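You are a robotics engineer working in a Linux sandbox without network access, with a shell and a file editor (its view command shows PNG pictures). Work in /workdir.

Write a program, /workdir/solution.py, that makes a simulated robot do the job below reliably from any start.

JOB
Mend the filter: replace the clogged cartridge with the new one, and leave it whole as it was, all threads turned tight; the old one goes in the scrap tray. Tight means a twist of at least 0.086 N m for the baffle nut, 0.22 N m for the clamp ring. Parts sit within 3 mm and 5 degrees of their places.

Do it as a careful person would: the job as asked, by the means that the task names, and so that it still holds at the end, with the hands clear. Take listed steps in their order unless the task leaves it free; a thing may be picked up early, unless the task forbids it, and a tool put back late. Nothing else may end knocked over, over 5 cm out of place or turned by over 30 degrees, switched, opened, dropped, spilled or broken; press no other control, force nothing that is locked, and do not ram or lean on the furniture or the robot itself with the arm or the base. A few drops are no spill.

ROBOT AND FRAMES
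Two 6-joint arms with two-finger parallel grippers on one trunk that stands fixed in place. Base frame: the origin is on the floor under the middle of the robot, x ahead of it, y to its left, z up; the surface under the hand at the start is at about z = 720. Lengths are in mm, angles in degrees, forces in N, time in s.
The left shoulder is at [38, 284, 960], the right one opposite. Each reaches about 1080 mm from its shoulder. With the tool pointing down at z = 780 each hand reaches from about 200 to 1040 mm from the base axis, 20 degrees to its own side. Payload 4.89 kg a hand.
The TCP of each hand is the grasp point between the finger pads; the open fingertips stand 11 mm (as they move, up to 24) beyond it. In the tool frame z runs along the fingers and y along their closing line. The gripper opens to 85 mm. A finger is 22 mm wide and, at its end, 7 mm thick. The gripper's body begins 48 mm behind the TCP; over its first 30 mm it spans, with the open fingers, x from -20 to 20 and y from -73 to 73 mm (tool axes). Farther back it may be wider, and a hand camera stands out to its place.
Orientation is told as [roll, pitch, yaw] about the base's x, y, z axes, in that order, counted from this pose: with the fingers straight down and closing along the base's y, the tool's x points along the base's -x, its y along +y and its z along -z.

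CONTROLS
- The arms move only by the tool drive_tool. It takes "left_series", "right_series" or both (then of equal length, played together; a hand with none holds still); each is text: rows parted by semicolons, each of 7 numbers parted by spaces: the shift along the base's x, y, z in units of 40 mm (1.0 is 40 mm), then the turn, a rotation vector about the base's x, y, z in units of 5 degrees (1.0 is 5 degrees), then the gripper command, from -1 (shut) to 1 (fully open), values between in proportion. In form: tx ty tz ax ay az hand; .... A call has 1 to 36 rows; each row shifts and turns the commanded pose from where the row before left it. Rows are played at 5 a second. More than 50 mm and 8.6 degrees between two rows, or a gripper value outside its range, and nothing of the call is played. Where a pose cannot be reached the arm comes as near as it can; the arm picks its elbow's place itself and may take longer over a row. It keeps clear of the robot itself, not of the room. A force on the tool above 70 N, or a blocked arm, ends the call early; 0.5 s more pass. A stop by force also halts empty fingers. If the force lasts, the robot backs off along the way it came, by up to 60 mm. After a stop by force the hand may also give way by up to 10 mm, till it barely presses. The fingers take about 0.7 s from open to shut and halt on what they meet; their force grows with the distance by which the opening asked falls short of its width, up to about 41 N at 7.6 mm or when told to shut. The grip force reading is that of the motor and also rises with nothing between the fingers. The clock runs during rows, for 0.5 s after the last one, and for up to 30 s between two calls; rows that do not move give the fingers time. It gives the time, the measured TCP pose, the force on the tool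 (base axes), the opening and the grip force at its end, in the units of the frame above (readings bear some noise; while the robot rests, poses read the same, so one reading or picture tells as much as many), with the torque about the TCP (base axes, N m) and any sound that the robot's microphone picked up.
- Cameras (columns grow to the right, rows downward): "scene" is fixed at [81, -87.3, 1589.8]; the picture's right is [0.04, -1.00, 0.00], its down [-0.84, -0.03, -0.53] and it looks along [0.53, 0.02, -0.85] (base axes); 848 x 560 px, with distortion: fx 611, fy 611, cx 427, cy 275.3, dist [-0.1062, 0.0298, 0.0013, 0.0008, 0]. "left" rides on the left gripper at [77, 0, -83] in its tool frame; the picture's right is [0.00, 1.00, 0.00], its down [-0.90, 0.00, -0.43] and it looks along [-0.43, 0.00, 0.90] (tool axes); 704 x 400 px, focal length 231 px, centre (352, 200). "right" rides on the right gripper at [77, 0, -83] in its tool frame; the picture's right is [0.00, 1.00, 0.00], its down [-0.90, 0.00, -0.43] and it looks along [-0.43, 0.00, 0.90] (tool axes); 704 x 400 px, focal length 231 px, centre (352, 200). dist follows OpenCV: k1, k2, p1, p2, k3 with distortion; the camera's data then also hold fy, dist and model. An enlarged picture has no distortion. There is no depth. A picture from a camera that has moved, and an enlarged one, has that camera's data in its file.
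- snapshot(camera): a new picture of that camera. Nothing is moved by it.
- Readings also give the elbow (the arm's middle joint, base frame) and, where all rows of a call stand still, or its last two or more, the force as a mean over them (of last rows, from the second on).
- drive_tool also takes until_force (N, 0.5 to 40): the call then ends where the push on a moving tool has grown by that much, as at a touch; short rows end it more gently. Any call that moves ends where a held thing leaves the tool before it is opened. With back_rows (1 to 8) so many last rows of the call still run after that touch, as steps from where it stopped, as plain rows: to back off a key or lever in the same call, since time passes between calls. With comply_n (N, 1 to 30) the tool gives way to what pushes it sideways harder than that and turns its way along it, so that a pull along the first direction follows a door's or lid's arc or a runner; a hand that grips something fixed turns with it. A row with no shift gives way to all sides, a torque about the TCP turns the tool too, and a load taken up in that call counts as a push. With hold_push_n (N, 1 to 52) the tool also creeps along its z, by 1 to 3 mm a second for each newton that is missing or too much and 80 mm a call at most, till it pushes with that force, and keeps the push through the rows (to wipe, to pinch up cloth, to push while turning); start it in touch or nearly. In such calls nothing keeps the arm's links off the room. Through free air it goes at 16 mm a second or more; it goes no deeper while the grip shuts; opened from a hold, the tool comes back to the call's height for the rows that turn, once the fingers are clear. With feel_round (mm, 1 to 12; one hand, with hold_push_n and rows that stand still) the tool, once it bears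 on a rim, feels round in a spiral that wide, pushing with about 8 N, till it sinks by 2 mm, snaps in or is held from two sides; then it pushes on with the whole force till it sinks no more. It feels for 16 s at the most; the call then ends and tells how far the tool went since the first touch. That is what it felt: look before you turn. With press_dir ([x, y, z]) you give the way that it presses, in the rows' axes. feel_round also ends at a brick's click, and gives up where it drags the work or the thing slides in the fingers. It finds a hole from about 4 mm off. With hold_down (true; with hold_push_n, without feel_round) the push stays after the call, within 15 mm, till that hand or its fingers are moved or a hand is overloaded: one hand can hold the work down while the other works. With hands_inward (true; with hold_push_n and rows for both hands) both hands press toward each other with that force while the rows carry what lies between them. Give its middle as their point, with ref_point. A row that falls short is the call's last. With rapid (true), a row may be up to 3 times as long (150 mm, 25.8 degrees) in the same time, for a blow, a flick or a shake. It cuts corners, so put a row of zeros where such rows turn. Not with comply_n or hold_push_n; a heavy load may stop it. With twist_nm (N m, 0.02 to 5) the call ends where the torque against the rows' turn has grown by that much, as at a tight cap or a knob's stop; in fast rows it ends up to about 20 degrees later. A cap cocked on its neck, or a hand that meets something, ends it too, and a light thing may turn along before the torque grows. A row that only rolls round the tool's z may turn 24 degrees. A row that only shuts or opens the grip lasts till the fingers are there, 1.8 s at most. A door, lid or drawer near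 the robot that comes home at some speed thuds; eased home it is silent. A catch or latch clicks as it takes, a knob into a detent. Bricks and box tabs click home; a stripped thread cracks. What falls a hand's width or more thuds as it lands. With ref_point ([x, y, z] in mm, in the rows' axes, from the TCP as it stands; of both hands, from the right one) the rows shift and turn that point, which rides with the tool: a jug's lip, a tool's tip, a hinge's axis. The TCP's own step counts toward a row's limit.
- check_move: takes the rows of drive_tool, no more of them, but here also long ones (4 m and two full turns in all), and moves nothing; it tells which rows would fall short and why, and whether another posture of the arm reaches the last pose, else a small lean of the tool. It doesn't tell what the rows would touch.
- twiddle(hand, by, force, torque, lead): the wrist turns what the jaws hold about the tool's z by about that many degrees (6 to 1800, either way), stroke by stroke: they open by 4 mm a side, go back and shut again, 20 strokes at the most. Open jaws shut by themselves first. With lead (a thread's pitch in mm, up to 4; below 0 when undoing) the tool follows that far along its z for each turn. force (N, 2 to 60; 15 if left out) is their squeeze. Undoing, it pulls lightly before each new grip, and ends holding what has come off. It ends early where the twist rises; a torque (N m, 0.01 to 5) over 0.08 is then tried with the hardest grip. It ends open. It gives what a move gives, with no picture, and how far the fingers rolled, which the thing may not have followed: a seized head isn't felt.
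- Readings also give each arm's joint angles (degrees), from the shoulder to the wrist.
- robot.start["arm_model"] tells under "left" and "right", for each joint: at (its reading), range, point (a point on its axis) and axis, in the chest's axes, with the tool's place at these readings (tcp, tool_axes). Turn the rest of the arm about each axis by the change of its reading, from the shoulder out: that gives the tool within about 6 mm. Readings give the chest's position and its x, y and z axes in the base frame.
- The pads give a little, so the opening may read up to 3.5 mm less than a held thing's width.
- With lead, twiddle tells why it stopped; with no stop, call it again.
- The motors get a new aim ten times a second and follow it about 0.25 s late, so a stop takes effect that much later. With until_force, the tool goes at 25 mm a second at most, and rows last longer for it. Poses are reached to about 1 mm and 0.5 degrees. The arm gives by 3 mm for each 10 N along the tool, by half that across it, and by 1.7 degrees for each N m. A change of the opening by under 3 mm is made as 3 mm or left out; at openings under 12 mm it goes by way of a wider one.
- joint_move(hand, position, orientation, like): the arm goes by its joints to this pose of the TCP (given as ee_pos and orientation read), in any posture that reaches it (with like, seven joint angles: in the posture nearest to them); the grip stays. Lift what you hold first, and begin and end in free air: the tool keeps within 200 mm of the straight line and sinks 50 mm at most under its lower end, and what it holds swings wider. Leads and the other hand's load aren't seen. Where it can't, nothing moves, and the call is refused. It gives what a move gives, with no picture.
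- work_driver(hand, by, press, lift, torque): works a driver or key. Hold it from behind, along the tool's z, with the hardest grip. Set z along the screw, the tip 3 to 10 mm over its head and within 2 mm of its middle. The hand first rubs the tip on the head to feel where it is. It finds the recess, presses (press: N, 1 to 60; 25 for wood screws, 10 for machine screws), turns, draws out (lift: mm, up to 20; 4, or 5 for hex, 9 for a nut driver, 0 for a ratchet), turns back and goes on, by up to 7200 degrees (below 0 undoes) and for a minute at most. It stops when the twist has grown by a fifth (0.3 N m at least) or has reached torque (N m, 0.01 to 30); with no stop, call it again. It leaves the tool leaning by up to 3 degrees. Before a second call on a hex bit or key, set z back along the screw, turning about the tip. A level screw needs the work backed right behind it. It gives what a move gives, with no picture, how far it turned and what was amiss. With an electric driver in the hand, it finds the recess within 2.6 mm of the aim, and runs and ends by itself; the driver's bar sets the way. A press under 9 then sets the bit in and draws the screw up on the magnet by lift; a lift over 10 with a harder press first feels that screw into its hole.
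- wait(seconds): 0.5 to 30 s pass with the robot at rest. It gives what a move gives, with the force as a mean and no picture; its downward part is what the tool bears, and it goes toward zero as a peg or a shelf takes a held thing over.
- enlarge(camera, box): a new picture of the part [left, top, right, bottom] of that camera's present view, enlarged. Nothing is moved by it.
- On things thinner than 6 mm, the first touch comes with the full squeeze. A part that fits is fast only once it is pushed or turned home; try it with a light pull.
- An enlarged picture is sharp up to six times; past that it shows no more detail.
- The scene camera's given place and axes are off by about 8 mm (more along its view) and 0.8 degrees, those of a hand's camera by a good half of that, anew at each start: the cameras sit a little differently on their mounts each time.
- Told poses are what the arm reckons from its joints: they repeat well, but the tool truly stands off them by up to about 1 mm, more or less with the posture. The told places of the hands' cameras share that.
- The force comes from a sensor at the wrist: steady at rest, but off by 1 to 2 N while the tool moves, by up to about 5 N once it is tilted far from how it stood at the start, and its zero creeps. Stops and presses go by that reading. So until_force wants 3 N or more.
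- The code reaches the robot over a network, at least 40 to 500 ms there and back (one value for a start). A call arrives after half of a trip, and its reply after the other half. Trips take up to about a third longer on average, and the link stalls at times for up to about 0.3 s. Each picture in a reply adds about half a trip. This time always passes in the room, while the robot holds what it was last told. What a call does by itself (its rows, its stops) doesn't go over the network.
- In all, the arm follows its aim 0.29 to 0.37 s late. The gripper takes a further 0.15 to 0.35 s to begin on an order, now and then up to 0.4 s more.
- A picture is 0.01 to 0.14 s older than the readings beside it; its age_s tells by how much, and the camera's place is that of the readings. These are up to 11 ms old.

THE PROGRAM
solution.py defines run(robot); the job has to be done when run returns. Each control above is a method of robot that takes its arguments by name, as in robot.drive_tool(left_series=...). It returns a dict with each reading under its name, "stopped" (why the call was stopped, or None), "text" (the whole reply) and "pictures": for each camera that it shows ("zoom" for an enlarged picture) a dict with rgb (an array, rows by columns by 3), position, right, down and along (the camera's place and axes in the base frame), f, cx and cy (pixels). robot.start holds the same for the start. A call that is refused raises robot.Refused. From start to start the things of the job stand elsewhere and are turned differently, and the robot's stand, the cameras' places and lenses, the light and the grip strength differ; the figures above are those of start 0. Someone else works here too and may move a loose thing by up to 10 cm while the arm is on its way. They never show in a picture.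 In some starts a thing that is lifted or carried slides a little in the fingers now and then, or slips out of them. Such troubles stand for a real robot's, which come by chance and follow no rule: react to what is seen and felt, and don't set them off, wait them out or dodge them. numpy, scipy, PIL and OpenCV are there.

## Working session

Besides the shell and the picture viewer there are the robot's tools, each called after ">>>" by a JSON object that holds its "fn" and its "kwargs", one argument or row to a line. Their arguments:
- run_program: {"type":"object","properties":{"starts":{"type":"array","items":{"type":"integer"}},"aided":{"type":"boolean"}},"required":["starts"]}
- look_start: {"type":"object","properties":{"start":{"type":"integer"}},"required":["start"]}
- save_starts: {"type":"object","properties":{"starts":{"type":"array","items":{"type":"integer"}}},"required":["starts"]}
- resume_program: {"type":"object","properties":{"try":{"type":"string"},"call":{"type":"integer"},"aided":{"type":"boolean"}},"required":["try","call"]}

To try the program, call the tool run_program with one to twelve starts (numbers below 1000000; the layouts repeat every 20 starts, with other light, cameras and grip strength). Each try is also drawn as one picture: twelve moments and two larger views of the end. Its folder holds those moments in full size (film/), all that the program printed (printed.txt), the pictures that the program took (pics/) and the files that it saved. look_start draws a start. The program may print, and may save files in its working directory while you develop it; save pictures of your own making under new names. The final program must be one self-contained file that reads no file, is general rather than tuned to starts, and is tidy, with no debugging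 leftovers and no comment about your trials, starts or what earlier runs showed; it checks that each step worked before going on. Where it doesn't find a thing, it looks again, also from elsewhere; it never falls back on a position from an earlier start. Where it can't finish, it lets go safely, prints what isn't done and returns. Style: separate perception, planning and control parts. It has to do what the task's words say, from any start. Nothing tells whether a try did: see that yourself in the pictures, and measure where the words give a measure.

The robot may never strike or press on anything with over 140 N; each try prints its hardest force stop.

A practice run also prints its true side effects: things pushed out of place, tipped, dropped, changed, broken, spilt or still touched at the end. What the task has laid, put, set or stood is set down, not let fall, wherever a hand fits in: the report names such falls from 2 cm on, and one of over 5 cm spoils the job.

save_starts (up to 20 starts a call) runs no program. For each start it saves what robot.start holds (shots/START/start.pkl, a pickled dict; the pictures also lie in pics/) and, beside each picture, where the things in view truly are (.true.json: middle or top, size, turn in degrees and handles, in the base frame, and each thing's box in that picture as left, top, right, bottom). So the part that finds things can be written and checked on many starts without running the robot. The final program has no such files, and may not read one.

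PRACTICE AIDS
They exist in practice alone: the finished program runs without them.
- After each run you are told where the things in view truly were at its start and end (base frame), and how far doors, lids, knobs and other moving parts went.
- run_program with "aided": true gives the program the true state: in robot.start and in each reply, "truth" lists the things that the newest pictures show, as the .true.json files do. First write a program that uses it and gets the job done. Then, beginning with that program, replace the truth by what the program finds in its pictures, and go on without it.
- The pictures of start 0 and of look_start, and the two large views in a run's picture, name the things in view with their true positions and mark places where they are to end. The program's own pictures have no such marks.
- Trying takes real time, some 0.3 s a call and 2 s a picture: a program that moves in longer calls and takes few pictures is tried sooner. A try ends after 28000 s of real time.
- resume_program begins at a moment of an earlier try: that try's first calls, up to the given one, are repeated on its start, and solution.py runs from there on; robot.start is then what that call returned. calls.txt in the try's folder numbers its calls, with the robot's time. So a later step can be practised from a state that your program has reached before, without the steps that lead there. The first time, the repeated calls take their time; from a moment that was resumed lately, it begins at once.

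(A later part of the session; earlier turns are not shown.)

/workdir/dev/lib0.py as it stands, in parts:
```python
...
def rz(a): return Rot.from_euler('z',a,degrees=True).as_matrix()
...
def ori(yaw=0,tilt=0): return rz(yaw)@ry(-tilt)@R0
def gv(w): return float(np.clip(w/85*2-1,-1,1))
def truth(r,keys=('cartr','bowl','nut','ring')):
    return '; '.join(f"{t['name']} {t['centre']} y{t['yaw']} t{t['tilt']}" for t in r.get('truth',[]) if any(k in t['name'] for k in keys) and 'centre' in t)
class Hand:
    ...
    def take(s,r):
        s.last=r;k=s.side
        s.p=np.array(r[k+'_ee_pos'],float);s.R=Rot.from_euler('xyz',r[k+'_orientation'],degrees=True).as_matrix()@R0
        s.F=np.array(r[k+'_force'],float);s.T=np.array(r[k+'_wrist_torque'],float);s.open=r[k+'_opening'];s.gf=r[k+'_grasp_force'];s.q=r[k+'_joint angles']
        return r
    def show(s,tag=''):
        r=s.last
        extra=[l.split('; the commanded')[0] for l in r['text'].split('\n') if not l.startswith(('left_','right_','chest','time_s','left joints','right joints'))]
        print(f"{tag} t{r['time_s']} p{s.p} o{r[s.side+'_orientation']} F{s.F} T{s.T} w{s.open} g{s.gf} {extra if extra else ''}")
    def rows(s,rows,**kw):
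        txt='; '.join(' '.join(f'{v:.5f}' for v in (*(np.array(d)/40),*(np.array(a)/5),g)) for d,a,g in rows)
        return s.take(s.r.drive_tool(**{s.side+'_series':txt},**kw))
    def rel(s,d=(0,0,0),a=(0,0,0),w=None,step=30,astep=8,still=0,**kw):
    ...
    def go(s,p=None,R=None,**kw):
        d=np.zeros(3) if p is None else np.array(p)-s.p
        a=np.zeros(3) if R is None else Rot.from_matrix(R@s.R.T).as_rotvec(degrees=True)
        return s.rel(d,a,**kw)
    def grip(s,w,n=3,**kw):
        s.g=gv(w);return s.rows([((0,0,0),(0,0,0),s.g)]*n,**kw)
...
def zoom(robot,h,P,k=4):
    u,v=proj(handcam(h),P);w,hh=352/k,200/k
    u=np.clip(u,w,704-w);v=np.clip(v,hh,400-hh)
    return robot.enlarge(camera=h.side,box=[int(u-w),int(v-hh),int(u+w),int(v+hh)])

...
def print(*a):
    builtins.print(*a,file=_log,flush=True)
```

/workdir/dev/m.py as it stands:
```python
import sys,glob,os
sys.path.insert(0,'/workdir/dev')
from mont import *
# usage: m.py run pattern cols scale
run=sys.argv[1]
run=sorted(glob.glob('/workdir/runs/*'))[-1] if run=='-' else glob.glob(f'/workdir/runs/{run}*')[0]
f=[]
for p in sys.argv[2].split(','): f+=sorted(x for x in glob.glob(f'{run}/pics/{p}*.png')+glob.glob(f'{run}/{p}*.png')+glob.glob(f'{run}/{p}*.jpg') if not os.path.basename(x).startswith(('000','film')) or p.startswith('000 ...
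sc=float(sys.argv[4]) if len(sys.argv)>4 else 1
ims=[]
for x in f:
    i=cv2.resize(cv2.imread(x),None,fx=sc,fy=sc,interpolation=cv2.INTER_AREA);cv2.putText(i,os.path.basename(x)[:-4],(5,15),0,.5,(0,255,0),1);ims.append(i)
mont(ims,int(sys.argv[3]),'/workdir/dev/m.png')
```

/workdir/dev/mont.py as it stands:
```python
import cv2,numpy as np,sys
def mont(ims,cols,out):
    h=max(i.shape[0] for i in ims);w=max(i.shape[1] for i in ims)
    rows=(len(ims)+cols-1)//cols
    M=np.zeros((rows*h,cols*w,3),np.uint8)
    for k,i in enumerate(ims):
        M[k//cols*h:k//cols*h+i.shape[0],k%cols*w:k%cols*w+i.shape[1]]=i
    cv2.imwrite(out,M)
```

```bash
cd /workdir; d=$(ls -d runs/* | tail -1); echo $d; cat $d/log.txt | sed 's/ o\[[^]]*\]//; s/ T\[[^]]*\]//' | paste - -
```

```text
runs/007_start10
turned t156.3 p[623.   -2.9 783.6] F[-0.9  4.3  0.9] w58.4 g21.8 	     clamp ring [625.0, 0.0, 770.0] y-28.0 t0
     clamp ring [625.0, 0.0, 770.0] y-28.0 t0	 t163.9 p[625.3   0.3 880.6] F[-0.5 -0.1  0.2] w80.3 g0.0 
grip t167.2 p[624.4   0.2 821.3] F[-0.1 -0.6  0.2] w43.9 g22.1 	     filter bowl [625.0, 0.0, 804.0] y-90.0 t0; bowl guard [625.0, 0.0, 802.0] y-90.0 t0; clamp ring [625.0, 0.0, 770.0] y-28.0 t0
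lift t168.2 p[624.3   0.1 824.1] F[ 0.  -0.4 -1.4] w43.9 g21.3 	     filter bowl [625.0, 0.0, 807.0] y-90.0 t0; bowl guard [625.0, 0.0, 805.0] y-90.0 t0; clamp ring [625.0, 0.0, 770.0] y-28.0 t0
lift t169.5 p[625.6   0.3 829.7] F[-0.1 -0.2 -1.5] w43.9 g21.5 	     filter bowl [626.0, 0.0, 813.0] y-90.0 t0; bowl guard [626.0, 0.0, 811.0] y-90.0 t0; clamp ring [626.0, 0.0, 774.0] y-28.0 t0
lift t170.9 p[624.8   0.3 836.4] F[-0.3 -0.5 -1.7] w43.9 g21.5 	     filter bowl [625.0, 0.0, 819.0] y-90.0 t0; bowl guard [625.0, 0.0, 817.0] y-90.0 t0; clamp ring [626.0, 0.0, 781.0] y-28.0 t0
wait t172.6 p[624.8   0.2 836.3] F[-0.2 -0.4 -1.8] w43.9 g21.4 	     filter bowl [625.0, 0.0, 819.0] y-90.0 t0; bowl guard [625.0, 0.0, 817.0] y-90.0 t0
wait t174.2 p[624.8   0.2 836.5] F[-0.3 -0.3 -1.4] w43.9 g21.3 	     filter bowl [626.0, 0.0, 804.0] y-88.0 t0; bowl guard [625.0, 0.0, 817.0] y-90.0 t0
wait t175.9 p[624.8   0.2 836.5] F[ 0.  -0.2 -1.2] w43.9 g21.2 	     filter bowl [626.0, 0.0, 804.0] y-88.0 t0; bowl guard [625.0, 0.0, 817.0] y-90.0 t0
down t178.5 p[624.7   0.3 821.6] F[-0.1 -0.2  0.4] w43.9 g21.5 ['stopped in row 8 (right hand): the force on the tool changed by as much as was asked']	     filter bowl [626.0, 0.0, 804.0] y-88.0 t0; bowl guard [625.0, 0.0, 802.0] y-90.0 t0; clamp ring [625.0, 0.0, 770.0] y-28.0 t0
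grip t183.4 p[624.6  -0.3 821.5] F[ 0.  -0.2  0. ] w43.9 g8.1 	     filter bowl [625.0, 0.0, 804.0] y-88.0 t0; bowl guard [625.0, -1.0, 803.0] y-90.0 t1; clamp ring [625.0, 0.0, 770.0] y-28.0 t0
lift t184.4 p[624.7  -0.3 824.3] F[-0.2 -0.8 -1. ] w43.9 g7.8 	     filter bowl [625.0, 0.0, 804.0] y-88.0 t0; bowl guard [625.0, -1.0, 806.0] y-90.0 t1; clamp ring [625.0, 0.0, 770.0] y-28.0 t0
lift t185.7 p[626.1  -0.3 830.1] F[-0.3 -0.6 -1.1] w43.9 g8.6 	     filter bowl [626.0, 0.0, 804.0] y-88.0 t0; bowl guard [626.0, 0.0, 811.0] y-90.0 t0; clamp ring [626.0, 0.0, 774.0] y-27.0 t0
lift t187.1 p[625.6  -0.3 836.5] F[-0.3 -0.1 -1.4] w43.9 g8.5 	     filter bowl [626.0, 0.0, 804.0] y-88.0 t0; bowl guard [626.0, 0.0, 817.0] y-90.0 t0; clamp ring [625.0, 0.0, 780.0] y-27.0 t0
wait t188.8 p[625.5  -0.3 836.5] F[-0.3 -0.2 -1.4] w43.9 g8.4 	     filter bowl [626.0, 0.0, 804.0] y-88.0 t0; bowl guard [626.0, 0.0, 817.0] y-90.0 t0
wait t190.4 p[625.5  -0.4 836.5] F[-0.5 -0.1 -1.5] w43.9 g8.0 	     filter bowl [626.0, 0.0, 804.0] y-88.0 t0; bowl guard [626.0, 0.0, 817.0] y-90.0 t0
wait t192.1 p[625.5  -0.3 836.5] F[-0.3 -0.1 -1.5] w43.9 g8.0 	     filter bowl [626.0, 0.0, 804.0] y-88.0 t0; bowl guard [626.0, 0.0, 817.0] y-90.0 t0
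down t195.1 p[625.3  -0.  822.2] F[-0.3 -0.6  0.3] w43.9 g8.0 ['stopped in row 8 (right hand): the force on the tool changed by as much as was asked']	     filter bowl [625.0, 0.0, 804.0] y-88.0 t0; bowl guard [626.0, 0.0, 802.0] y-90.0 t0; clamp ring [625.0, 0.0, 770.0] y-27.0 t0
grip t200.1 p[625.3  -0.  822.1] F[-0.6 -0.5  0.2] w43.9 g21.8 	     filter bowl [625.0, 0.0, 804.0] y-88.0 t0; bowl guard [625.0, 0.0, 802.0] y-90.0 t0; clamp ring [625.0, 0.0, 770.0] y-27.0 t0
lift t201.2 p[625.2   0.  824.8] F[ 0.1 -0.4 -0.9] w43.9 g21.6 	     filter bowl [625.0, 0.0, 804.0] y-88.0 t0; bowl guard [625.0, 0.0, 805.0] y-90.0 t0; clamp ring [625.0, 0.0, 770.0] y-27.0 t0
lift t202.4 p[625.2  -0.2 830.3] F[-0.2 -0.1 -1.2] w43.9 g21.5 	     filter bowl [625.0, 0.0, 804.0] y-88.0 t0; bowl guard [626.0, 0.0, 811.0] y-90.0 t0; clamp ring [625.0, 0.0, 774.0] y-27.0 t0
lift t203.8 p[625.2  -0.6 837.2] F[ 0.  -0.3 -1.1] w43.9 g21.8 	     filter bowl [625.0, 0.0, 804.0] y-88.0 t0; bowl guard [626.0, -1.0, 817.0] y-90.0 t0; clamp ring [625.0, 0.0, 781.0] y-27.0 t0
wait t205.5 p[625.1  -0.6 837.2] F[-0.2 -0.5 -1.2] w43.9 g21.3 	     filter bowl [625.0, 0.0, 804.0] y-88.0 t0; bowl guard [626.0, -1.0, 817.0] y-90.0 t0
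wait t207.2 p[625.1  -0.5 837.2] F[-0.3 -0.4 -1.2] w43.9 g21.8 	     filter bowl [625.0, 0.0, 804.0] y-88.0 t0; bowl guard [626.0, -1.0, 817.0] y-90.0 t0
wait t208.8 p[625.1  -0.6 837.2] F[-0.4 -0.2 -1.2] w43.9 g21.8 	     filter bowl [625.0, 0.0, 804.0] y-88.0 t0; bowl guard [626.0, -1.0, 817.0] y-90.0 t0
down t211.4 p[624.8  -0.3 822.3] F[ 0.  -0.4  0. ] w43.9 g21.8 ['stopped in row 8 (right hand): the force on the tool changed by as much as was asked']	     filter bowl [625.0, 0.0, 804.0] y-88.0 t0; bowl guard [625.0, 0.0, 802.0] y-90.0 t0; clamp ring [625.0, 0.0, 770.0] y-27.0 t0
```

```bash
cd /workdir; cat > dev/e.py <<'E'
def run(robot):
    H=Hand(robot,'right',-1);L=Hand(robot,'left')
    c=np.array([625,0,0.])
    def pose(yaw,back=0,z=781): 
        R=ori(yaw,45); return c+[0,0,z]+rz(yaw)@[-4,0,0]-back*R[:,2],R
    def arc(y0,y1,lead=0,st=8,**kw):
        n=int(np.ceil(abs(y1-y0)/st));ys=np.linspace(y0,y1,n+1)
        return H.rows([(pose(b)[0]-pose(a)[0]+[0,0,lead*(b-a)/360],(0,0,b-a),H.g) for a,b in zip(ys,ys[1:])],**kw)
    def roll(a,dz=0,st=23,**kw):
        n=int(np.ceil(abs(a)/st));return H.rows([((0,0,dz/n),-H.R[:,2]*a/n,H.g)]*n,**kw)
    T=lambda *k:print('    ',truth(H.last,k))
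    roll(-179.5);H.show('rolled')
    H.go([540,-130,865],ori(0));H.go([540,-130,765]);H.rel([0,0,-20],step=2,until_force=3);H.show('nut down');T('nut');H.grip(50);H.rel([0,0,50]);zoom(robot,H,[540,-130,730],3)
    H.go([540,-130,860]);H.go(c+[0,0,860]);zoom(robot,H,c+[0,0,800],4);H.go(c+[0,0,805]);H.grip(0);H.show('old');H.rel([0,0,50],step=5,until_force=10);H.show('lift');T('clog')
    H.go([655,145,855]);H.go([655,145,770]);H.rel([0,0,-20],step=2,until_force=3);H.show('old down');T('clog');H.grip(40);H.rel([0,0,60]);zoom(robot,H,[655,145,740],2)
    H.go([655,145,860]);H.go(c+[0,0,860]);zoom(robot,H,c+[0,0,800],4)
    H.go([639,-129,860]);H.go([639,-129,754]);H.grip(0);H.show('new');H.go([639,-129,855]);H.go(c+[1.5,0,855]);H.show('over');T('new');zoom(robot,H,c+[0,0,835],3)
    H.rel([0,0,-55],step=3,until_force=8);H.show('in');T('new');H.rel([0,0,-4],step=1,until_force=8);H.show('push');T('new');H.grip(50);H.go(c+[0,0,860]);zoom(robot,H,c+[0,0,800],4)
    H.go([540,-130,860]);H.go([540,-130,749]);H.grip(0);H.show('nut');T('nut');H.go([540,-130,850]);roll(150);H.go(c+[1,0,850],ori(150));H.show('over');T('nut')
    H.rel([0,0,-20],step=2,until_force=4);H.show('on');T('nut')
    for k in range(10):
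        r=roll(-290,-.9,twist_nm=.06,st=15);H.show('turn');T('nut')
        if r['stopped']: break
        H.grip(34);roll(290);H.grip(0);H.rel([0,0,-.5])
    for k in range(5):
        roll(-3);H.rel(still=3);H.show('more');T('nut')
    H.grip(50);H.show('open');H.go(c+[0,0,860]);H.go(R=ori(0))
    H.go([500,-60,860],w=65);H.go([500,-60,776]);H.grip(0);H.go([500,-60,886]);H.go(c+[0,0,886]);H.rel([0,0,-70],step=4,until_force=5);H.show('bowl on');T('filter bowl')
    H.rel([0,0,.7]);
    for d in (1,-1):
        H.rel([5*d,0,0],step=1,until_force=3);H.show('side');T('filter bowl');H.go([625,0,H.p[2]])
    H.grip(65);T('filter bowl');H.go(c+[0,0,880])
    H.go([500,60,880]);H.go([500,60,775]);H.grip(0);H.go([500,60,920]);H.go(c+[0,0,920]);H.show('over');T('bowl','ring');H.rel([0,0,-104],step=4,until_force=6);H.show('guard on');T('bowl','ring')
    H.grip(75);H.go(c+[0,0,880]);T('bowl','ring')
    H.go(*pose(60,70,830));H.go(*pose(60,50,783));H.go(*pose(60,0,783),step=10);zoom(robot,H,c+[0,0,775],3)
E
cat dev/lib0.py dev/e.py > solution.py; cat > dev/last.sh <<'E'
cd /workdir; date; d=$(ls -d runs/* | tail -1); echo $d; cat $d/log.txt | sed 's/(right hand): the force on the tool changed by as much as was asked/F/; s/\.0\([],  ]\)/\1/g'; tail -1 $d/calls.txt; tail -5 $d/printed.txt
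E
```

```text
(no output)
```

>>> {"fn": "resume_program", "kwargs": {
  "try": "006_start10",
  "call": 98,
  "aided": true
}}

```text
start 10: the program ran to its end; ended at 352 s after 79 calls; force stops 6, the hardest at 105 N; side effects: none; picture: runs/008_start10/film.png
truly, at the start (base frame, mm): new cartridge middle [639.0, -129.0, 736.0], turned -155.0 degrees; filter bowl middle [625.0, 0.0, 804.0], turned -90.0 degrees; bowl guard middle [625.0, 0.0, 802.0], turned -90.0 degrees; baffle nut middle [625.0, 0.0, 812.0], turned -90.0 degrees; clamp ring middle [625.0, 0.0, 766.0], turned -90.0 degrees; clogged cartridge middle [625.0, 0.0, 787.0], turned -90.0 degrees; scrap tray top [655.0, 145.0, 724.0], turned -90.0 degrees; dimmer knob middle [605.0, 252.0, 728.0], turned -90.0 degrees; panel switch middle [513.0, 315.0, 733.0], turned -95.0 degrees; dimmer module middle [695.0, 248.0, 740.0], turned -84.0 degrees; opal cover middle [582.0, 375.0, 727.0], turned -87.0 degrees; scrap tray middle [655.0, 145.0, 732.0], turned -90.0 degrees; opal cover middle [640.0, 375.0, 727.0], turned -92.0 degrees; driver box middle [515.0, 410.0, 735.0], turned -86.0 degrees; light bar middle [698.0, 375.0, 731.0], turned -92.0 degrees; light bar middle [750.0, 375.0, 731.0], turned -88.0 degrees
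truly, at the end (base frame, mm): filter bowl middle [625.0, 0.0, 804.0], turned 91.0 degrees; bowl guard middle [625.0, 0.0, 802.0], turned 48.0 degrees; baffle nut middle [625.0, 0.0, 812.0], turned 32.0 degrees; clamp ring middle [625.0, 1.0, 770.0], turned 95.0 degrees; clogged cartridge middle [625.0, 0.0, 787.0], turned -90.0 degrees; scrap tray top [655.0, 145.0, 724.0], turned -90.0 degrees; scrap tray middle [655.0, 145.0, 732.0], turned -90.0 degrees; air filter leaflet middle [876.0, 41.0, 853.0], turned -89.0 degrees; dimmer knob middle [605.0, 252.0, 728.0], turned -90.0 degrees; dimmer module middle [695.0, 248.0, 740.0], turned -84.0 degrees; panel switch middle [513.0, 315.0, 733.0], turned -95.0 degrees; opal cover middle [582.0, 375.0, 727.0], turned -87.0 degrees; opal cover middle [640.0, 375.0, 727.0], turned -92.0 degrees; driver box middle [515.0, 410.0, 735.0], turned -86.0 degrees; light bar middle [698.0, 375.0, 731.0], turned -92.0 degrees; light bar middle [750.0, 375.0, 731.0], turned -88.0 degrees
```

```bash
cd /workdir; bash dev/last.sh; python3 dev/m.py - '[0-9]' 3 .8
```

```text
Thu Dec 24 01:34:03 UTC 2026
runs/008_start10
rolled t217.8 p[674.6  23.3 820.3] o[0.1, 0, -149.7] F[ 0.  -1.  -0.4] T[ 0.13 -0.01 -0.01] w0 g16.3 ['right hand out of reach, approached as far as the arm can: row 7 (row 7: joint 6 at its end (1 is at the shoulder); short by 1 mm and 7 degrees)', 'stops so far: 1, the hardest at 70 N']
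nut down t226.9 p[ 540.  -130.7  745.1] o[-0.3, 0, -0.1] F[ 0.2 -0.2 -0.1] T[0.05 0.02 0.02] w0 g15.9 ['stops so far: 1, the hardest at 70 N']
     baffle nut [625, 0, 812] y-107 t0
old t237.4 p[625.7   0.1 804.7] o[0, 0.2, -0.1] F[ 0.  -0.4 -0.1] T[ 0.08 -0.05  0.03] w43.9 g22 ['stops so far: 1, the hardest at 70 N']
lift t238.7 p[625.6   0.2 809. ] o[0, 0.2, -0.1] F[-0.3 -0.2 -2.4] T[ 0.03 -0.04 -0.01] w43.9 g21.1 ['stops so far: 1, the hardest at 70 N', 'stopped in row 3 F']
     clogged cartridge [625, 0, 787] y-90 t0
old down t245.1 p[646.4  83.7 769.2] o[-2.8, 1, -0.4] F[ 0.3 -0.3  0.2] T[0.04 0.02 0.02] w0 g17.7 ['stops so far: 2, the hardest at 93 N']
     clogged cartridge [625, 0, 787] y-90 t0
new t262.6 p[629.5 -28.8 857. ] o[6.7, 0, 1.3] F[-1.7 36.9 16.8] T[ 1.07  0.   -0.15] w50.1 g21.9 ['stops so far: 4, the hardest at 97 N']
over t265.7 p[627.9  -7.1 860.5] o[7.1, -0.1, 1.5] F[-1.3 -9.6 12.4] T[ 0.02 -0.02 -0.02] w24.8 g21.9 ['stops so far: 5, the hardest at 105 N']
     new cartridge [639, -129, 736] y-155 t0
in t267.3 p[628.2  -7.4 860.6] o[7.2, -0.1, 1.5] F[-0.4 -1.2  0.3] T[ 0.11 -0.02 -0.03] w24.8 g21.4 ['stops so far: 5, the hardest at 105 N', 'stopped in row 3 F']
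     new cartridge [639, -129, 736] y-155 t0
push t269.4 p[628.6  -7.7 860.6] o[7.4, -0.1, 1.6] F[-0.1 -0.6 -0.1] T[ 0.08 -0.01 -0.01] w24.8 g22.1 ['stops so far: 5, the hardest at 105 N', 'stopped in row 4 F']
     new cartridge [639, -129, 736] y-155 t0
nut t278.6 p[ 539.6 -129.9  748.1] o[7.2, -0.1, 1.6] F[-0.3 -0.3 -0.4] T[ 0.04 -0.03  0.  ] w0 g17.4 ['stops so far: 5, the hardest at 105 N']
     baffle nut [625, 0, 812] y26 t0
over t284.8 p[612.1 -22.9 851.9] o[2.8, -1, 149.7] F[-2.9 -3.1  2.1] T[0.03 0.03 0.01] w10.8 g0.1 ['stops so far: 6, the hardest at 105 N', 'stopped in row 6 (right hand): the force on the tool passed its limit at 78 N (the readings are from after the stop)']
     baffle nut [625, 0, 812] y29 t0
on t285.6 p[610.9 -24.3 852.1] o[3, -0.8, 149.6] F[-2.4 -6.   0.5] T[-0.03  0.01  0.  ] w0.4 g0.4 ['stops so far: 6, the hardest at 105 N', 'stopped in row 1 F']
     baffle nut [625, 0, 812] y29 t0
turn t286.7 p[610.5 -24.6 852.6] o[2.7, -0.3, 142.5] F[-1.  -2.8  0. ] T[-0.02 -0.03  0.01] w0 g0 ['stops so far: 6, the hardest at 105 N', 'stopped in row 3 (right hand): the torque grew by the amount asked']
     baffle nut [625, 0, 812] y29 t0
more t289.4 p[610.2 -24.6 852.5] o[2.8, -0.3, 139.8] F[-3.7 -2.5  2.2] T[-0.03 -0.05  0.05] w0 g0 ['stops so far: 6, the hardest at 105 N']
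     baffle nut [625, 0, 812] y29 t0
more t292 p[609.6 -24.4 852.5] o[3, -0.3, 136.7] F[-5.2 -3.   2.6] T[ 0.01 -0.01  0.06] w0 g0 ['stops so far: 6, the hardest at 105 N']
     baffle nut [625, 0, 812] y29 t0
more t294.7 p[609.2 -24.4 852.5] o[2.8, 0.1, 133.6] F[-6.3 -3.4  3.2] T[-0.02  0.04  0.07] w0 g0.1 ['stops so far: 6, the hardest at 105 N']
     baffle nut [625, 0, 812] y30 t0
more t297.3 p[608.8 -24.5 852.5] o[2.7, 0.4, 130.9] F[-5.5 -3.6  3. ] T[0.01 0.11 0.05] w0 g0.1 ['stops so far: 6, the hardest at 105 N']
     baffle nut [625, 0, 812] y30 t0
more t300 p[608.8 -24.8 852.6] o[3.1, 0.3, 127.9] F[-8.2 -4.8  3.6] T[-0.02  0.05  0.09] w0 g0 ['stops so far: 6, the hardest at 105 N']
     baffle nut [625, 0, 812] y32 t0
open t302.9 p[609.1 -24.8 853.5] o[3.2, 0.3, 128] F[-0.8 -0.9  2.1] T[ 0.04 -0.04  0.01] w52.8 g0.1 ['stops so far: 6, the hardest at 105 N']
bowl on t319.1 p[625.5   0.4 868.5] o[-0.2, 0.2, 0.1] F[-0.7 -0.6  0.8] T[ 0.06 -0.05  0.02] w0 g11.7 ['stops so far: 6, the hardest at 105 N', 'stopped in row 7 F']
     filter bowl [625, 0, 804] y91 t0
side t322 p[630.4   0.1 869. ] o[-0.1, 0.2, 0.1] F[-0.6 -0.4 -0.5] T[ 0.05 -0.09  0.01] w0 g16.7 ['stops so far: 6, the hardest at 105 N']
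     filter bowl [625, 0, 804] y91 t0
side t324.8 p[619.9   0.1 868.9] o[-0.1, 0.1, 0.1] F[ 0.1 -0.7 -0.5] T[0.11 0.01 0.  ] w0 g17 ['stops so far: 6, the hardest at 105 N']
     filter bowl [625, 0, 804] y91 t0
     filter bowl [625, 0, 804] y91 t0
over t338.5 p[624.9   0.1 919.8] o[-0.1, 0.3, 0.1] F[-0.7 -0.5 -0.6] T[ 0.05 -0.12  0.  ] w0 g16.8 ['stops so far: 6, the hardest at 105 N']
     filter bowl [625, 0, 804] y91 t0; bowl guard [624, 0, 802] y48 t0; clamp ring [625, 0, 770] y96 t0
guard on t342.3 p[625.2  -0.  868.3] o[-0.2, 0.2, 0.1] F[-0.3 -0.6  0.7] T[ 0.04 -0.05  0.03] w0 g12.1 ['stops so far: 6, the hardest at 105 N', 'stopped in row 16 F']
     filter bowl [625, 0, 804] y91 t0; bowl guard [624, 0, 802] y48 t0; clamp ring [625, 0, 770] y96 t0
     filter bowl [625, 0, 804] y91 t0; bowl guard [625, 0, 802] y48 t0; clamp ring [625, 1, 770] y95 t0
177 352.1 s enlarge
```

View /workdir/dev/m.png

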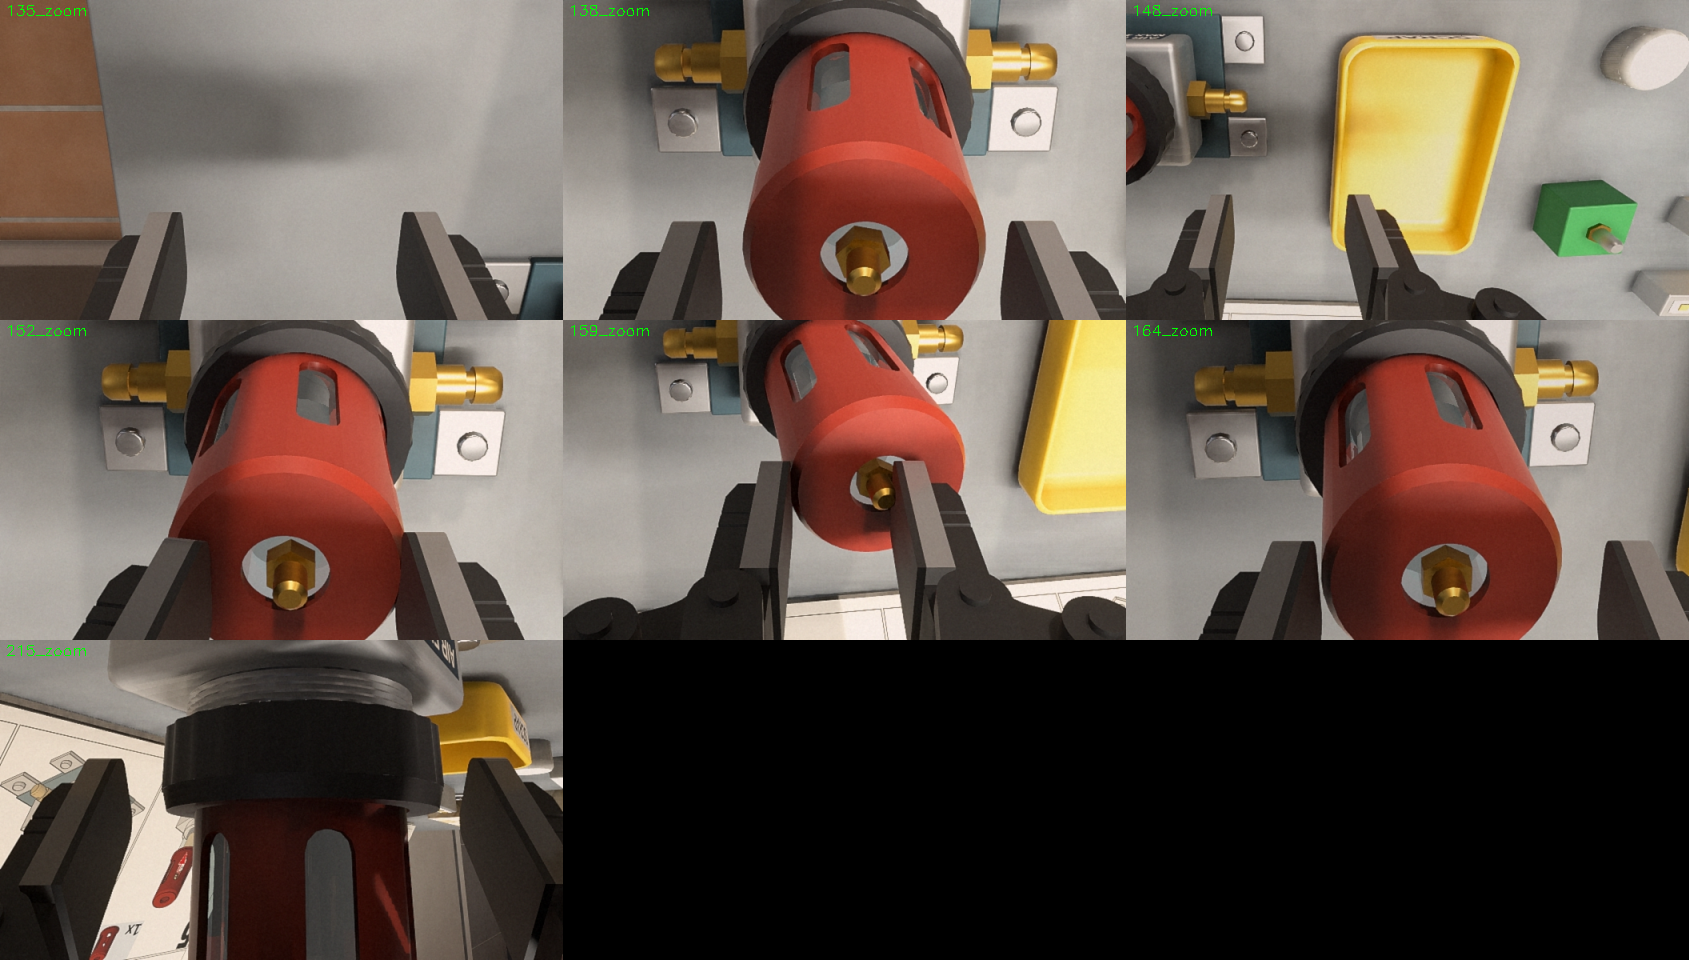

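```bash
cd /workdir; python3 - <<'E'
s=open('dev/lib0.py').read()
s=s.replace("        s.last=r;k=s.side\n","        s.last=r;k=s.side\n        if 'passed its limit' in r['text']: raise RuntimeError(r['text'])\n")
open('dev/lib0.py','w').write(s)
e=open('dev/e.py').read()
e=e.replace("H=Hand(robot,'right',-1)","H=Hand(robot,'right')")
e=e.replace("    roll(-179.5);H.show('rolled')\n","""    H.go(*pose(-60,70,850));H.go(*pose(-60,50),w=72);H.go(*pose(-60,0),step=10)
    for k in range(10):
        H.grip(0,1);arc(-60,60,1.5);H.grip(72,1)
        if k<9: arc(60,-60,st=15,rapid=True);H.go(*pose(-60,0,781+.5*k))
    H.show('ring off');T('ring')
    H.go(*pose(60,50));H.go(c+[-20,-30,890],ori(0));H.go(c+[0,0,880])
    def carry(name,z,lift,xy,dz):
        H.go(c+[0,0,z],ori(0));H.grip(0,1);H.show('grip')
        if name=='guard':
            H.rel([0,0,8],step=3);T('bowl');zoom(robot,H,H.p+[0,0,15],4);H.take(robot.wait(seconds=8));T('bowl');zoom(robot,H,H.p+[0,0,15],4)
        H.go(c+[0,0,z+lift],step=10);T('bowl','ring',name)
        H.go([*xy,H.p[2]]);H.go([*xy,z-dz+15]);H.rel([0,0,-20],step=2,until_force=3)
        H.grip(70,1)
        H.go([*xy,880]);H.go(c+[0,0,880])
    carry('guard',822,97,(500,60),47)
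    carry('filter bowl',820,66,(500,-60),44)
    H.g=gv(34);roll(-140);H.go(c+[0,0,832],ori(-140))
    for k in range(10):
        H.grip(0,1);roll(300,.83);H.show('turned');T('nut')
        if k>4:
            z=H.p[2];H.rel([0,0,2.5],step=1);H.show('pull');T('nut')
            if H.p[2]>z+1.8:break
        H.grip(34,1);roll(-300)
    H.rel([0,0,20],step=2,until_force=8);H.show('lift');T('nut','clog');roll(-160)
    N=[t for t in robot.start['truth'] if t['name']=='new cartridge'][0]['centre'][:2]
""")
e=e.replace("[639,-129,","[*N,")
open('dev/e.py','w').write(e)
E
cat dev/lib0.py dev/e.py > solution.py
```

```text
(no output)
```

>>> {"fn": "run_program", "kwargs": {
  "starts": [10],
  "aided": true
}}

```text
start 10: the program crashed; ended at 136 s after 61 calls; force stops 1, the hardest at 70 N; side effects: af guard is still touched; picture: runs/009_start10/film.png
truly, at the start (base frame, mm): new cartridge middle [639.0, -129.0, 736.0], turned -155.0 degrees; filter bowl middle [625.0, 0.0, 804.0], turned -90.0 degrees; bowl guard middle [625.0, 0.0, 802.0], turned -90.0 degrees; baffle nut middle [625.0, 0.0, 812.0], turned -90.0 degrees; clamp ring middle [625.0, 0.0, 766.0], turned -90.0 degrees; clogged cartridge middle [625.0, 0.0, 787.0], turned -90.0 degrees; scrap tray top [655.0, 145.0, 724.0], turned -90.0 degrees; dimmer knob middle [605.0, 252.0, 728.0], turned -90.0 degrees; panel switch middle [513.0, 315.0, 733.0], turned -95.0 degrees; dimmer module middle [695.0, 248.0, 740.0], turned -84.0 degrees; opal cover middle [582.0, 375.0, 727.0], turned -87.0 degrees; scrap tray middle [655.0, 145.0, 732.0], turned -90.0 degrees; opal cover middle [640.0, 375.0, 727.0], turned -92.0 degrees; driver box middle [515.0, 410.0, 735.0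], turned -86.0 degrees; light bar middle [698.0, 375.0, 731.0], turned -92.0 degrees; light bar middle [750.0, 375.0, 731.0], turned -88.0 degrees
truly, at the end (base frame, mm): new cartridge middle [639.0, -129.0, 736.0], turned -155.0 degrees; filter bowl middle [625.0, 0.0, 804.0], turned -90.0 degrees; bowl guard middle [625.0, 0.0, 802.0], turned -90.0 degrees; clamp ring middle [625.0, 0.0, 766.0], turned -90.0 degrees; clogged cartridge middle [625.0, 0.0, 787.0], turned -90.0 degrees; scrap tray top [655.0, 145.0, 724.0], turned -90.0 degrees; scrap tray middle [655.0, 145.0, 732.0], turned -90.0 degrees; air filter leaflet middle [876.0, 41.0, 853.0], turned -89.0 degrees; dimmer knob middle [605.0, 252.0, 728.0], turned -90.0 degrees; dimmer module middle [695.0, 248.0, 740.0], turned -84.0 degrees; panel switch middle [513.0, 315.0, 733.0], turned -95.0 degrees; opal cover middle [582.0, 375.0, 727.0], turned -87.0 degrees; opal cover middle [640.0, 375.0, 727.0], turned -92.0 degrees; driver box middle [515.0, 410.0, 735.0], turned -86.0 degrees; light bar middle [698.0, 375.0, 731.0], turned -92.0 degrees; light bar middle [750.0, 375.0, 731.0], turned -88.0 degrees
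Traceback (most recent call last):
  File "solution.py", line 81, in run
    carry('guard',822,97,(500,60),47)
    ~~~~~^^^^^^^^^^^^^^^^^^^^^^^^^^^^
  File "solution.py", line 77, in carry
    H.go(c+[0,0,z+lift],step=10);T('bowl','ring',name)
    ~~~~^^^^^^^^^^^^^^^^^^^^^^^^
  File "solution.py", line 39, in go
    return s.rel(d,a,**kw)
           ~~~~~^^^^^^^^^^
  File "solution.py", line 33, in rel
    r=s.rows(rows[i:i+36],**kw)
  File "solution.py", line 26, in rows
    return s.take(s.r.drive_tool(**{s.side+'_series':txt},**kw))
           ~~~~~~^^^^^^^^^^^^^^^^^^^^^^^^^^^^^^^^^^^^^^^^^^^^^^^
  File "solution.py", line 16, in take
    if 'passed its limit' in r['text']: raise RuntimeError(r['text'])
                                        ^^^^^^^^^^^^^^^^^^^^^^^^^^^^^
RuntimeError: time_s: 135.6
left_ee_pos: [553.9, 237.3, 1037.0]
left_orientation: [0.0, 0.0, 0.1]
left_force: [0.1, -0.6, 0.0]
left_wrist_torque: [0.08, -0.01, -0.01]
left_opening: 85.2
left_grasp_force: 0.0
left_joint angles: [5.6, 4.3, 0.0, 101.2, 105.5, 90.0, 5.6]
left_elbow: [91.1, 410.1, 1384.0]
right_ee_pos: [623.7, 0.1, 831.0]
right_orientation: [0.0, 0.2, -0.1]
right_force: [-1.9, -0.1, -1.1]
right_wrist_torque: [-0.19, -0.06, 0.01]
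right_opening: 43.9
right_grasp_force: 22.3
right_joint angles: [25.7, 38.7, 0.0, 85.3, 123.7, 89.9, 25.8]
right_elbow: [296.0, -299.1, 1292.2]
right joints allow a turn about the tool's z of: [150.0, -200.0]
chest position: [0.1, -0.1, 960.1]
chest axes: [[1.0, 0.0, 0.0], [0.0, 1.0, 0.0], [0.0, 0.0, 1.0]]
stops so far: 1, the hardest at 70 N
stopped in row 3 (right hand): the force on the tool passed its limit at 70 N (the readings are from after the stop); the commanded pose is now the measured one
```

```bash
cd /workdir; bash dev/last.sh; python3 dev/m.py - '[0-9]' 3 .8
```

```text
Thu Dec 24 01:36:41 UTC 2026
runs/009_start10
ring off t114.5 p[608.   -9.5 917.7] o[-3.6, -40.2, 69.4] F[-0.2 -0.2 -0.7] T[ 0.09  0.   -0.08] w72.4 g0 
     clamp ring [625, 0, 766] y-90 t0
grip t123.7 p[624.9   0.5 822.1] o[0.1, -0.2, -0.1] F[ 0.3  2.9 -0.3] T[ 0.04 -0.01 -0.01] w43.9 g21.3 
     filter bowl [625, 0, 804] y-90 t0; bowl guard [625, 0, 802] y-90 t0
     filter bowl [625, 0, 804] y-90 t0; bowl guard [625, 0, 802] y-90 t0
61 135.6 s drive_tool
right joints allow a turn about the tool's z of: [150.0, -200.0]
chest position: [0.1, -0.1, 960.1]
chest axes: [[1.0, 0.0, 0.0], [0.0, 1.0, 0.0], [0.0, 0.0, 1.0]]
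stops so far: 1, the hardest at 70 N
stopped in row 3 (right hand): the force on the tool passed its limit at 70 N (the readings are from after the stop); the commanded pose is now the measured one
```

View /workdir/dev/m.png

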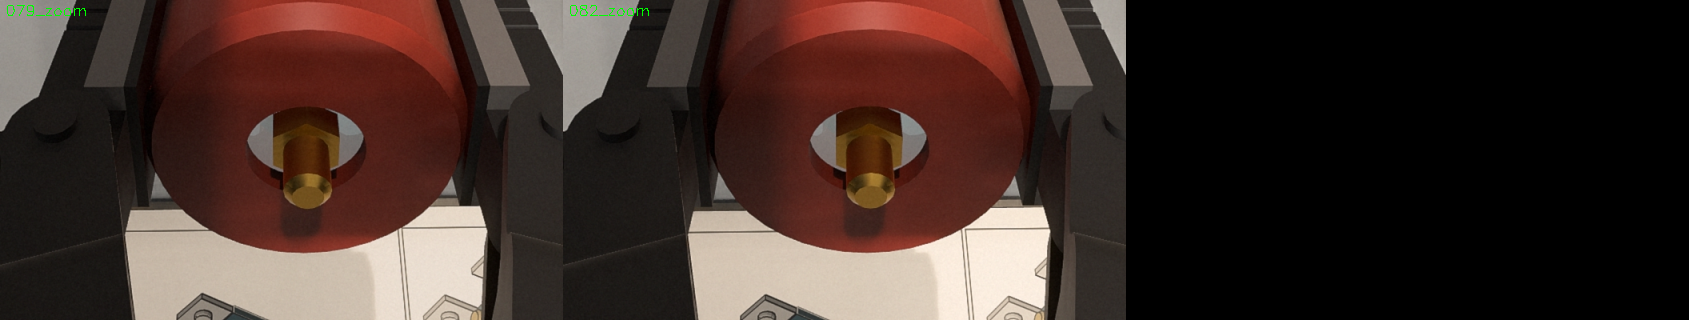

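View /workdir/runs/009_start10/film.png

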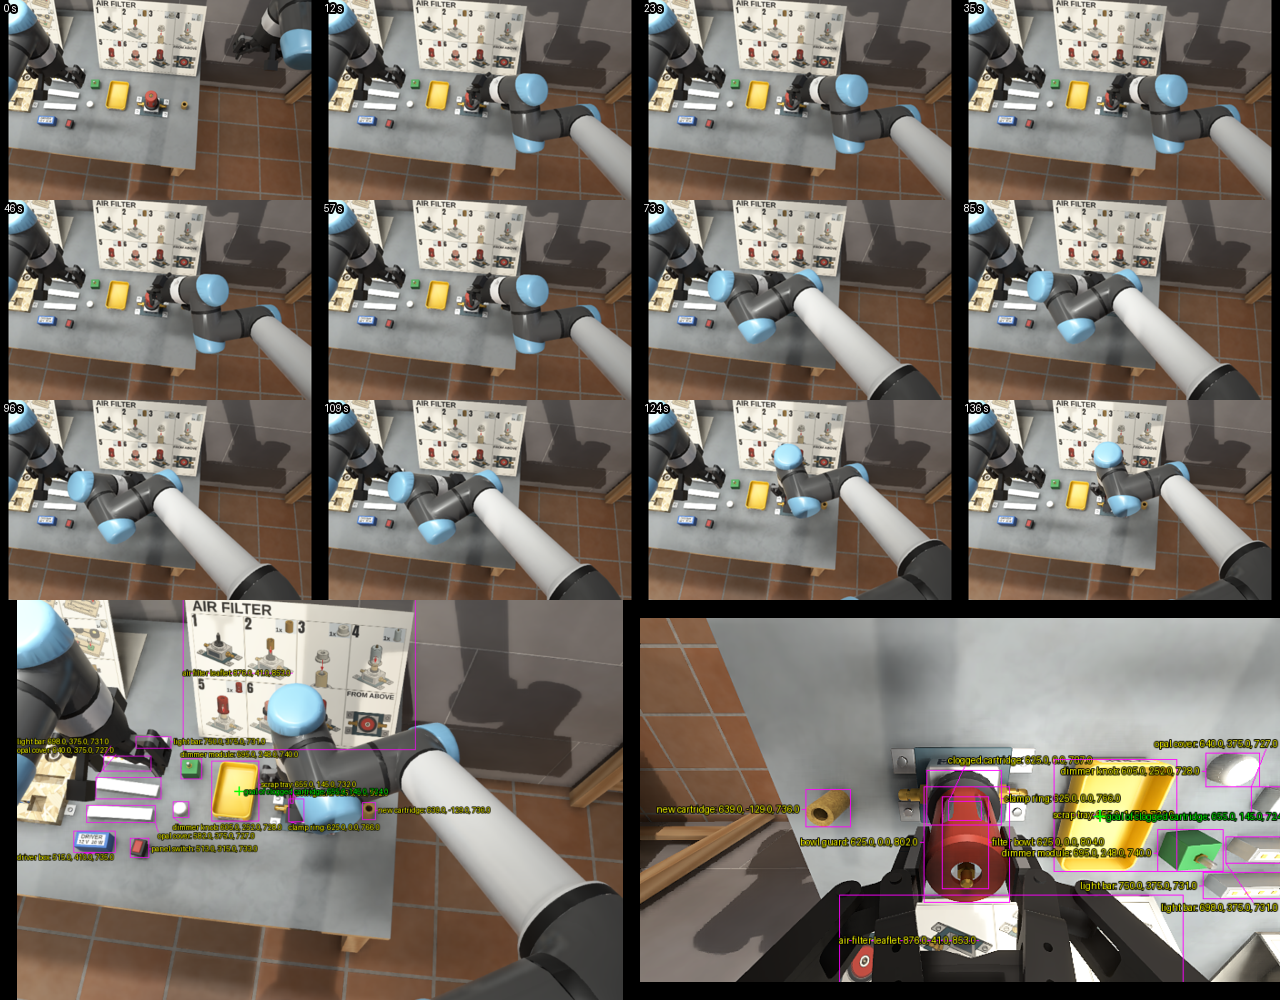

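```bash
cd /workdir; cp dev/e.py dev/e_full.py; python3 - <<'E'
s=open('dev/lib0.py').read()
s=s.replace("if 'passed its limit' in r['text']: raise RuntimeError(r['text'])","if 'passed its limit' in r['text'] or 'short by' in r['text'] or 'out of reach' in r['text']: raise RuntimeError(r['text'][-300:])")
open('dev/lib0.py','w').write(s)
E
cat > dev/e.py <<'E'
def run(robot):
    H=Hand(robot,'right');L=Hand(robot,'left')
    c=np.array([625,0,0.])
    L.go([450,560,1150])
    H.go(c+[-100,0,920]);print(H.p)
    def seq(d,n,**kw):
        o=[]
        for k in range(n): H.rel(d,**kw);o.append(str(np.round(H.p-[525,0,920],1)))
        print(d,' '.join(o))
    seq([0,.2,0],8);seq([0,-.2,0],8)
    seq([0,0,-5],4);seq([0,0,5],4);seq([.5,0,0],4);seq([-.5,0,0],4);seq([0,0,-20],1,step=3);seq([0,0,20],1,step=3)
    H.grip(40);seq([0,0,-20],1,step=3);H.grip(70);seq([0,0,20],1,step=3);H.grip(40);seq([0,0,-20],1,step=3,until_force=5);seq([0,0,20],1,step=3,until_force=5)
    print(robot.check_move(right_series='1 0 0 0 0 0 1; 20 0 0 0 0 0 1'))
    print({k:v for k,v in H.last.items() if k not in('text','truth') and not k.startswith('left')})
    print({k:v for k,v in robot.snapshot(camera='right').items() if k not in('pictures','truth')})
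E
cat dev/lib0.py dev/e.py > solution.py
```

```text
(no output)
```

>>> {"fn": "run_program", "kwargs": {
  "starts": [10,6]
}}

```text
start 10: the program ran to its end; ended at 60 s after 45 calls; force stops 0; side effects: none; picture: runs/010_start10/film.png
truly, at the start (base frame, mm): new cartridge middle [639.0, -129.0, 736.0], turned -155.0 degrees; filter bowl middle [625.0, 0.0, 804.0], turned -90.0 degrees; bowl guard middle [625.0, 0.0, 802.0], turned -90.0 degrees; baffle nut middle [625.0, 0.0, 812.0], turned -90.0 degrees; clamp ring middle [625.0, 0.0, 766.0], turned -90.0 degrees; clogged cartridge middle [625.0, 0.0, 787.0], turned -90.0 degrees; scrap tray top [655.0, 145.0, 724.0], turned -90.0 degrees; dimmer knob middle [605.0, 252.0, 728.0], turned -90.0 degrees; panel switch middle [513.0, 315.0, 733.0], turned -95.0 degrees; dimmer module middle [695.0, 248.0, 740.0], turned -84.0 degrees; opal cover middle [582.0, 375.0, 727.0], turned -87.0 degrees; scrap tray middle [655.0, 145.0, 732.0], turned -90.0 degrees; opal cover middle [640.0, 375.0, 727.0], turned -92.0 degrees; driver box middle [515.0, 410.0, 735.0], turned -86.0 degrees; light bar middle [698.0, 375.0, 731.0], turned -92.0 degrees; light bar middle [750.0, 375.0, 731.0], turned -88.0 degrees
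truly, at the end (base frame, mm): new cartridge middle [639.0, -129.0, 736.0], turned -155.0 degrees; filter bowl middle [625.0, 0.0, 804.0], turned -90.0 degrees; bowl guard middle [625.0, 0.0, 802.0], turned -90.0 degrees; clamp ring middle [625.0, 0.0, 766.0], turned -90.0 degrees; clogged cartridge middle [625.0, 0.0, 787.0], turned -90.0 degrees; scrap tray top [655.0, 145.0, 724.0], turned -90.0 degrees; scrap tray middle [655.0, 145.0, 732.0], turned -90.0 degrees; dimmer knob middle [605.0, 252.0, 728.0], turned -90.0 degrees; dimmer module middle [695.0, 248.0, 740.0], turned -84.0 degrees; air filter leaflet middle [876.0, 41.0, 853.0], turned -89.0 degrees; panel switch middle [513.0, 315.0, 733.0], turned -95.0 degrees; opal cover middle [582.0, 375.0, 727.0], turned -87.0 degrees; opal cover middle [640.0, 375.0, 727.0], turned -92.0 degrees; driver box middle [515.0, 410.0, 735.0], turned -86.0 degrees

start 6: the program ran to its end; ended at 63 s after 45 calls; force stops 0; side effects: none; picture: runs/010_start6/film.png
truly, at the start (base frame, mm): new cartridge middle [682.0, -101.0, 736.0], turned -112.0 degrees; filter bowl middle [625.0, 0.0, 804.0], turned -90.0 degrees; bowl guard middle [625.0, 0.0, 802.0], turned -90.0 degrees; baffle nut middle [625.0, 0.0, 812.0], turned -90.0 degrees; clamp ring middle [625.0, 0.0, 766.0], turned -90.0 degrees; clogged cartridge middle [625.0, 0.0, 787.0], turned -90.0 degrees; scrap tray top [655.0, 145.0, 724.0], turned -90.0 degrees; dimmer knob middle [605.0, 252.0, 728.0], turned -90.0 degrees; panel switch middle [513.0, 315.0, 733.0], turned -95.0 degrees; scrap tray middle [655.0, 145.0, 732.0], turned -90.0 degrees; dimmer module middle [695.0, 248.0, 740.0], turned -84.0 degrees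; opal cover middle [582.0, 375.0, 727.0], turned -87.0 degrees; driver box middle [515.0, 410.0, 735.0], turned -86.0 degrees; opal cover middle [640.0, 375.0, 727.0], turned -92.0 degrees; light bar middle [698.0, 375.0, 731.0], turned -92.0 degrees; air filter leaflet middle [851.0, 69.0, 853.0], turned -91.0 degrees
truly, at the end (base frame, mm): new cartridge middle [682.0, -101.0, 736.0], turned -112.0 degrees; filter bowl middle [625.0, 0.0, 804.0], turned -90.0 degrees; bowl guard middle [625.0, 0.0, 802.0], turned -90.0 degrees; baffle nut middle [625.0, 0.0, 812.0], turned -90.0 degrees; clamp ring middle [625.0, 0.0, 766.0], turned -90.0 degrees; clogged cartridge middle [625.0, 0.0, 787.0], turned -90.0 degrees; scrap tray top [655.0, 145.0, 724.0], turned -90.0 degrees; scrap tray middle [655.0, 145.0, 732.0], turned -90.0 degrees; dimmer knob middle [605.0, 252.0, 728.0], turned -90.0 degrees; air filter leaflet middle [851.0, 69.0, 853.0], turned -91.0 degrees; dimmer module middle [695.0, 248.0, 740.0], turned -84.0 degrees; panel switch middle [513.0, 315.0, 733.0], turned -95.0 degrees; opal cover middle [582.0, 375.0, 727.0], turned -87.0 degrees; opal cover middle [640.0, 375.0, 727.0], turned -92.0 degrees; driver box middle [515.0, 410.0, 735.0], turned -86.0 degrees
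```

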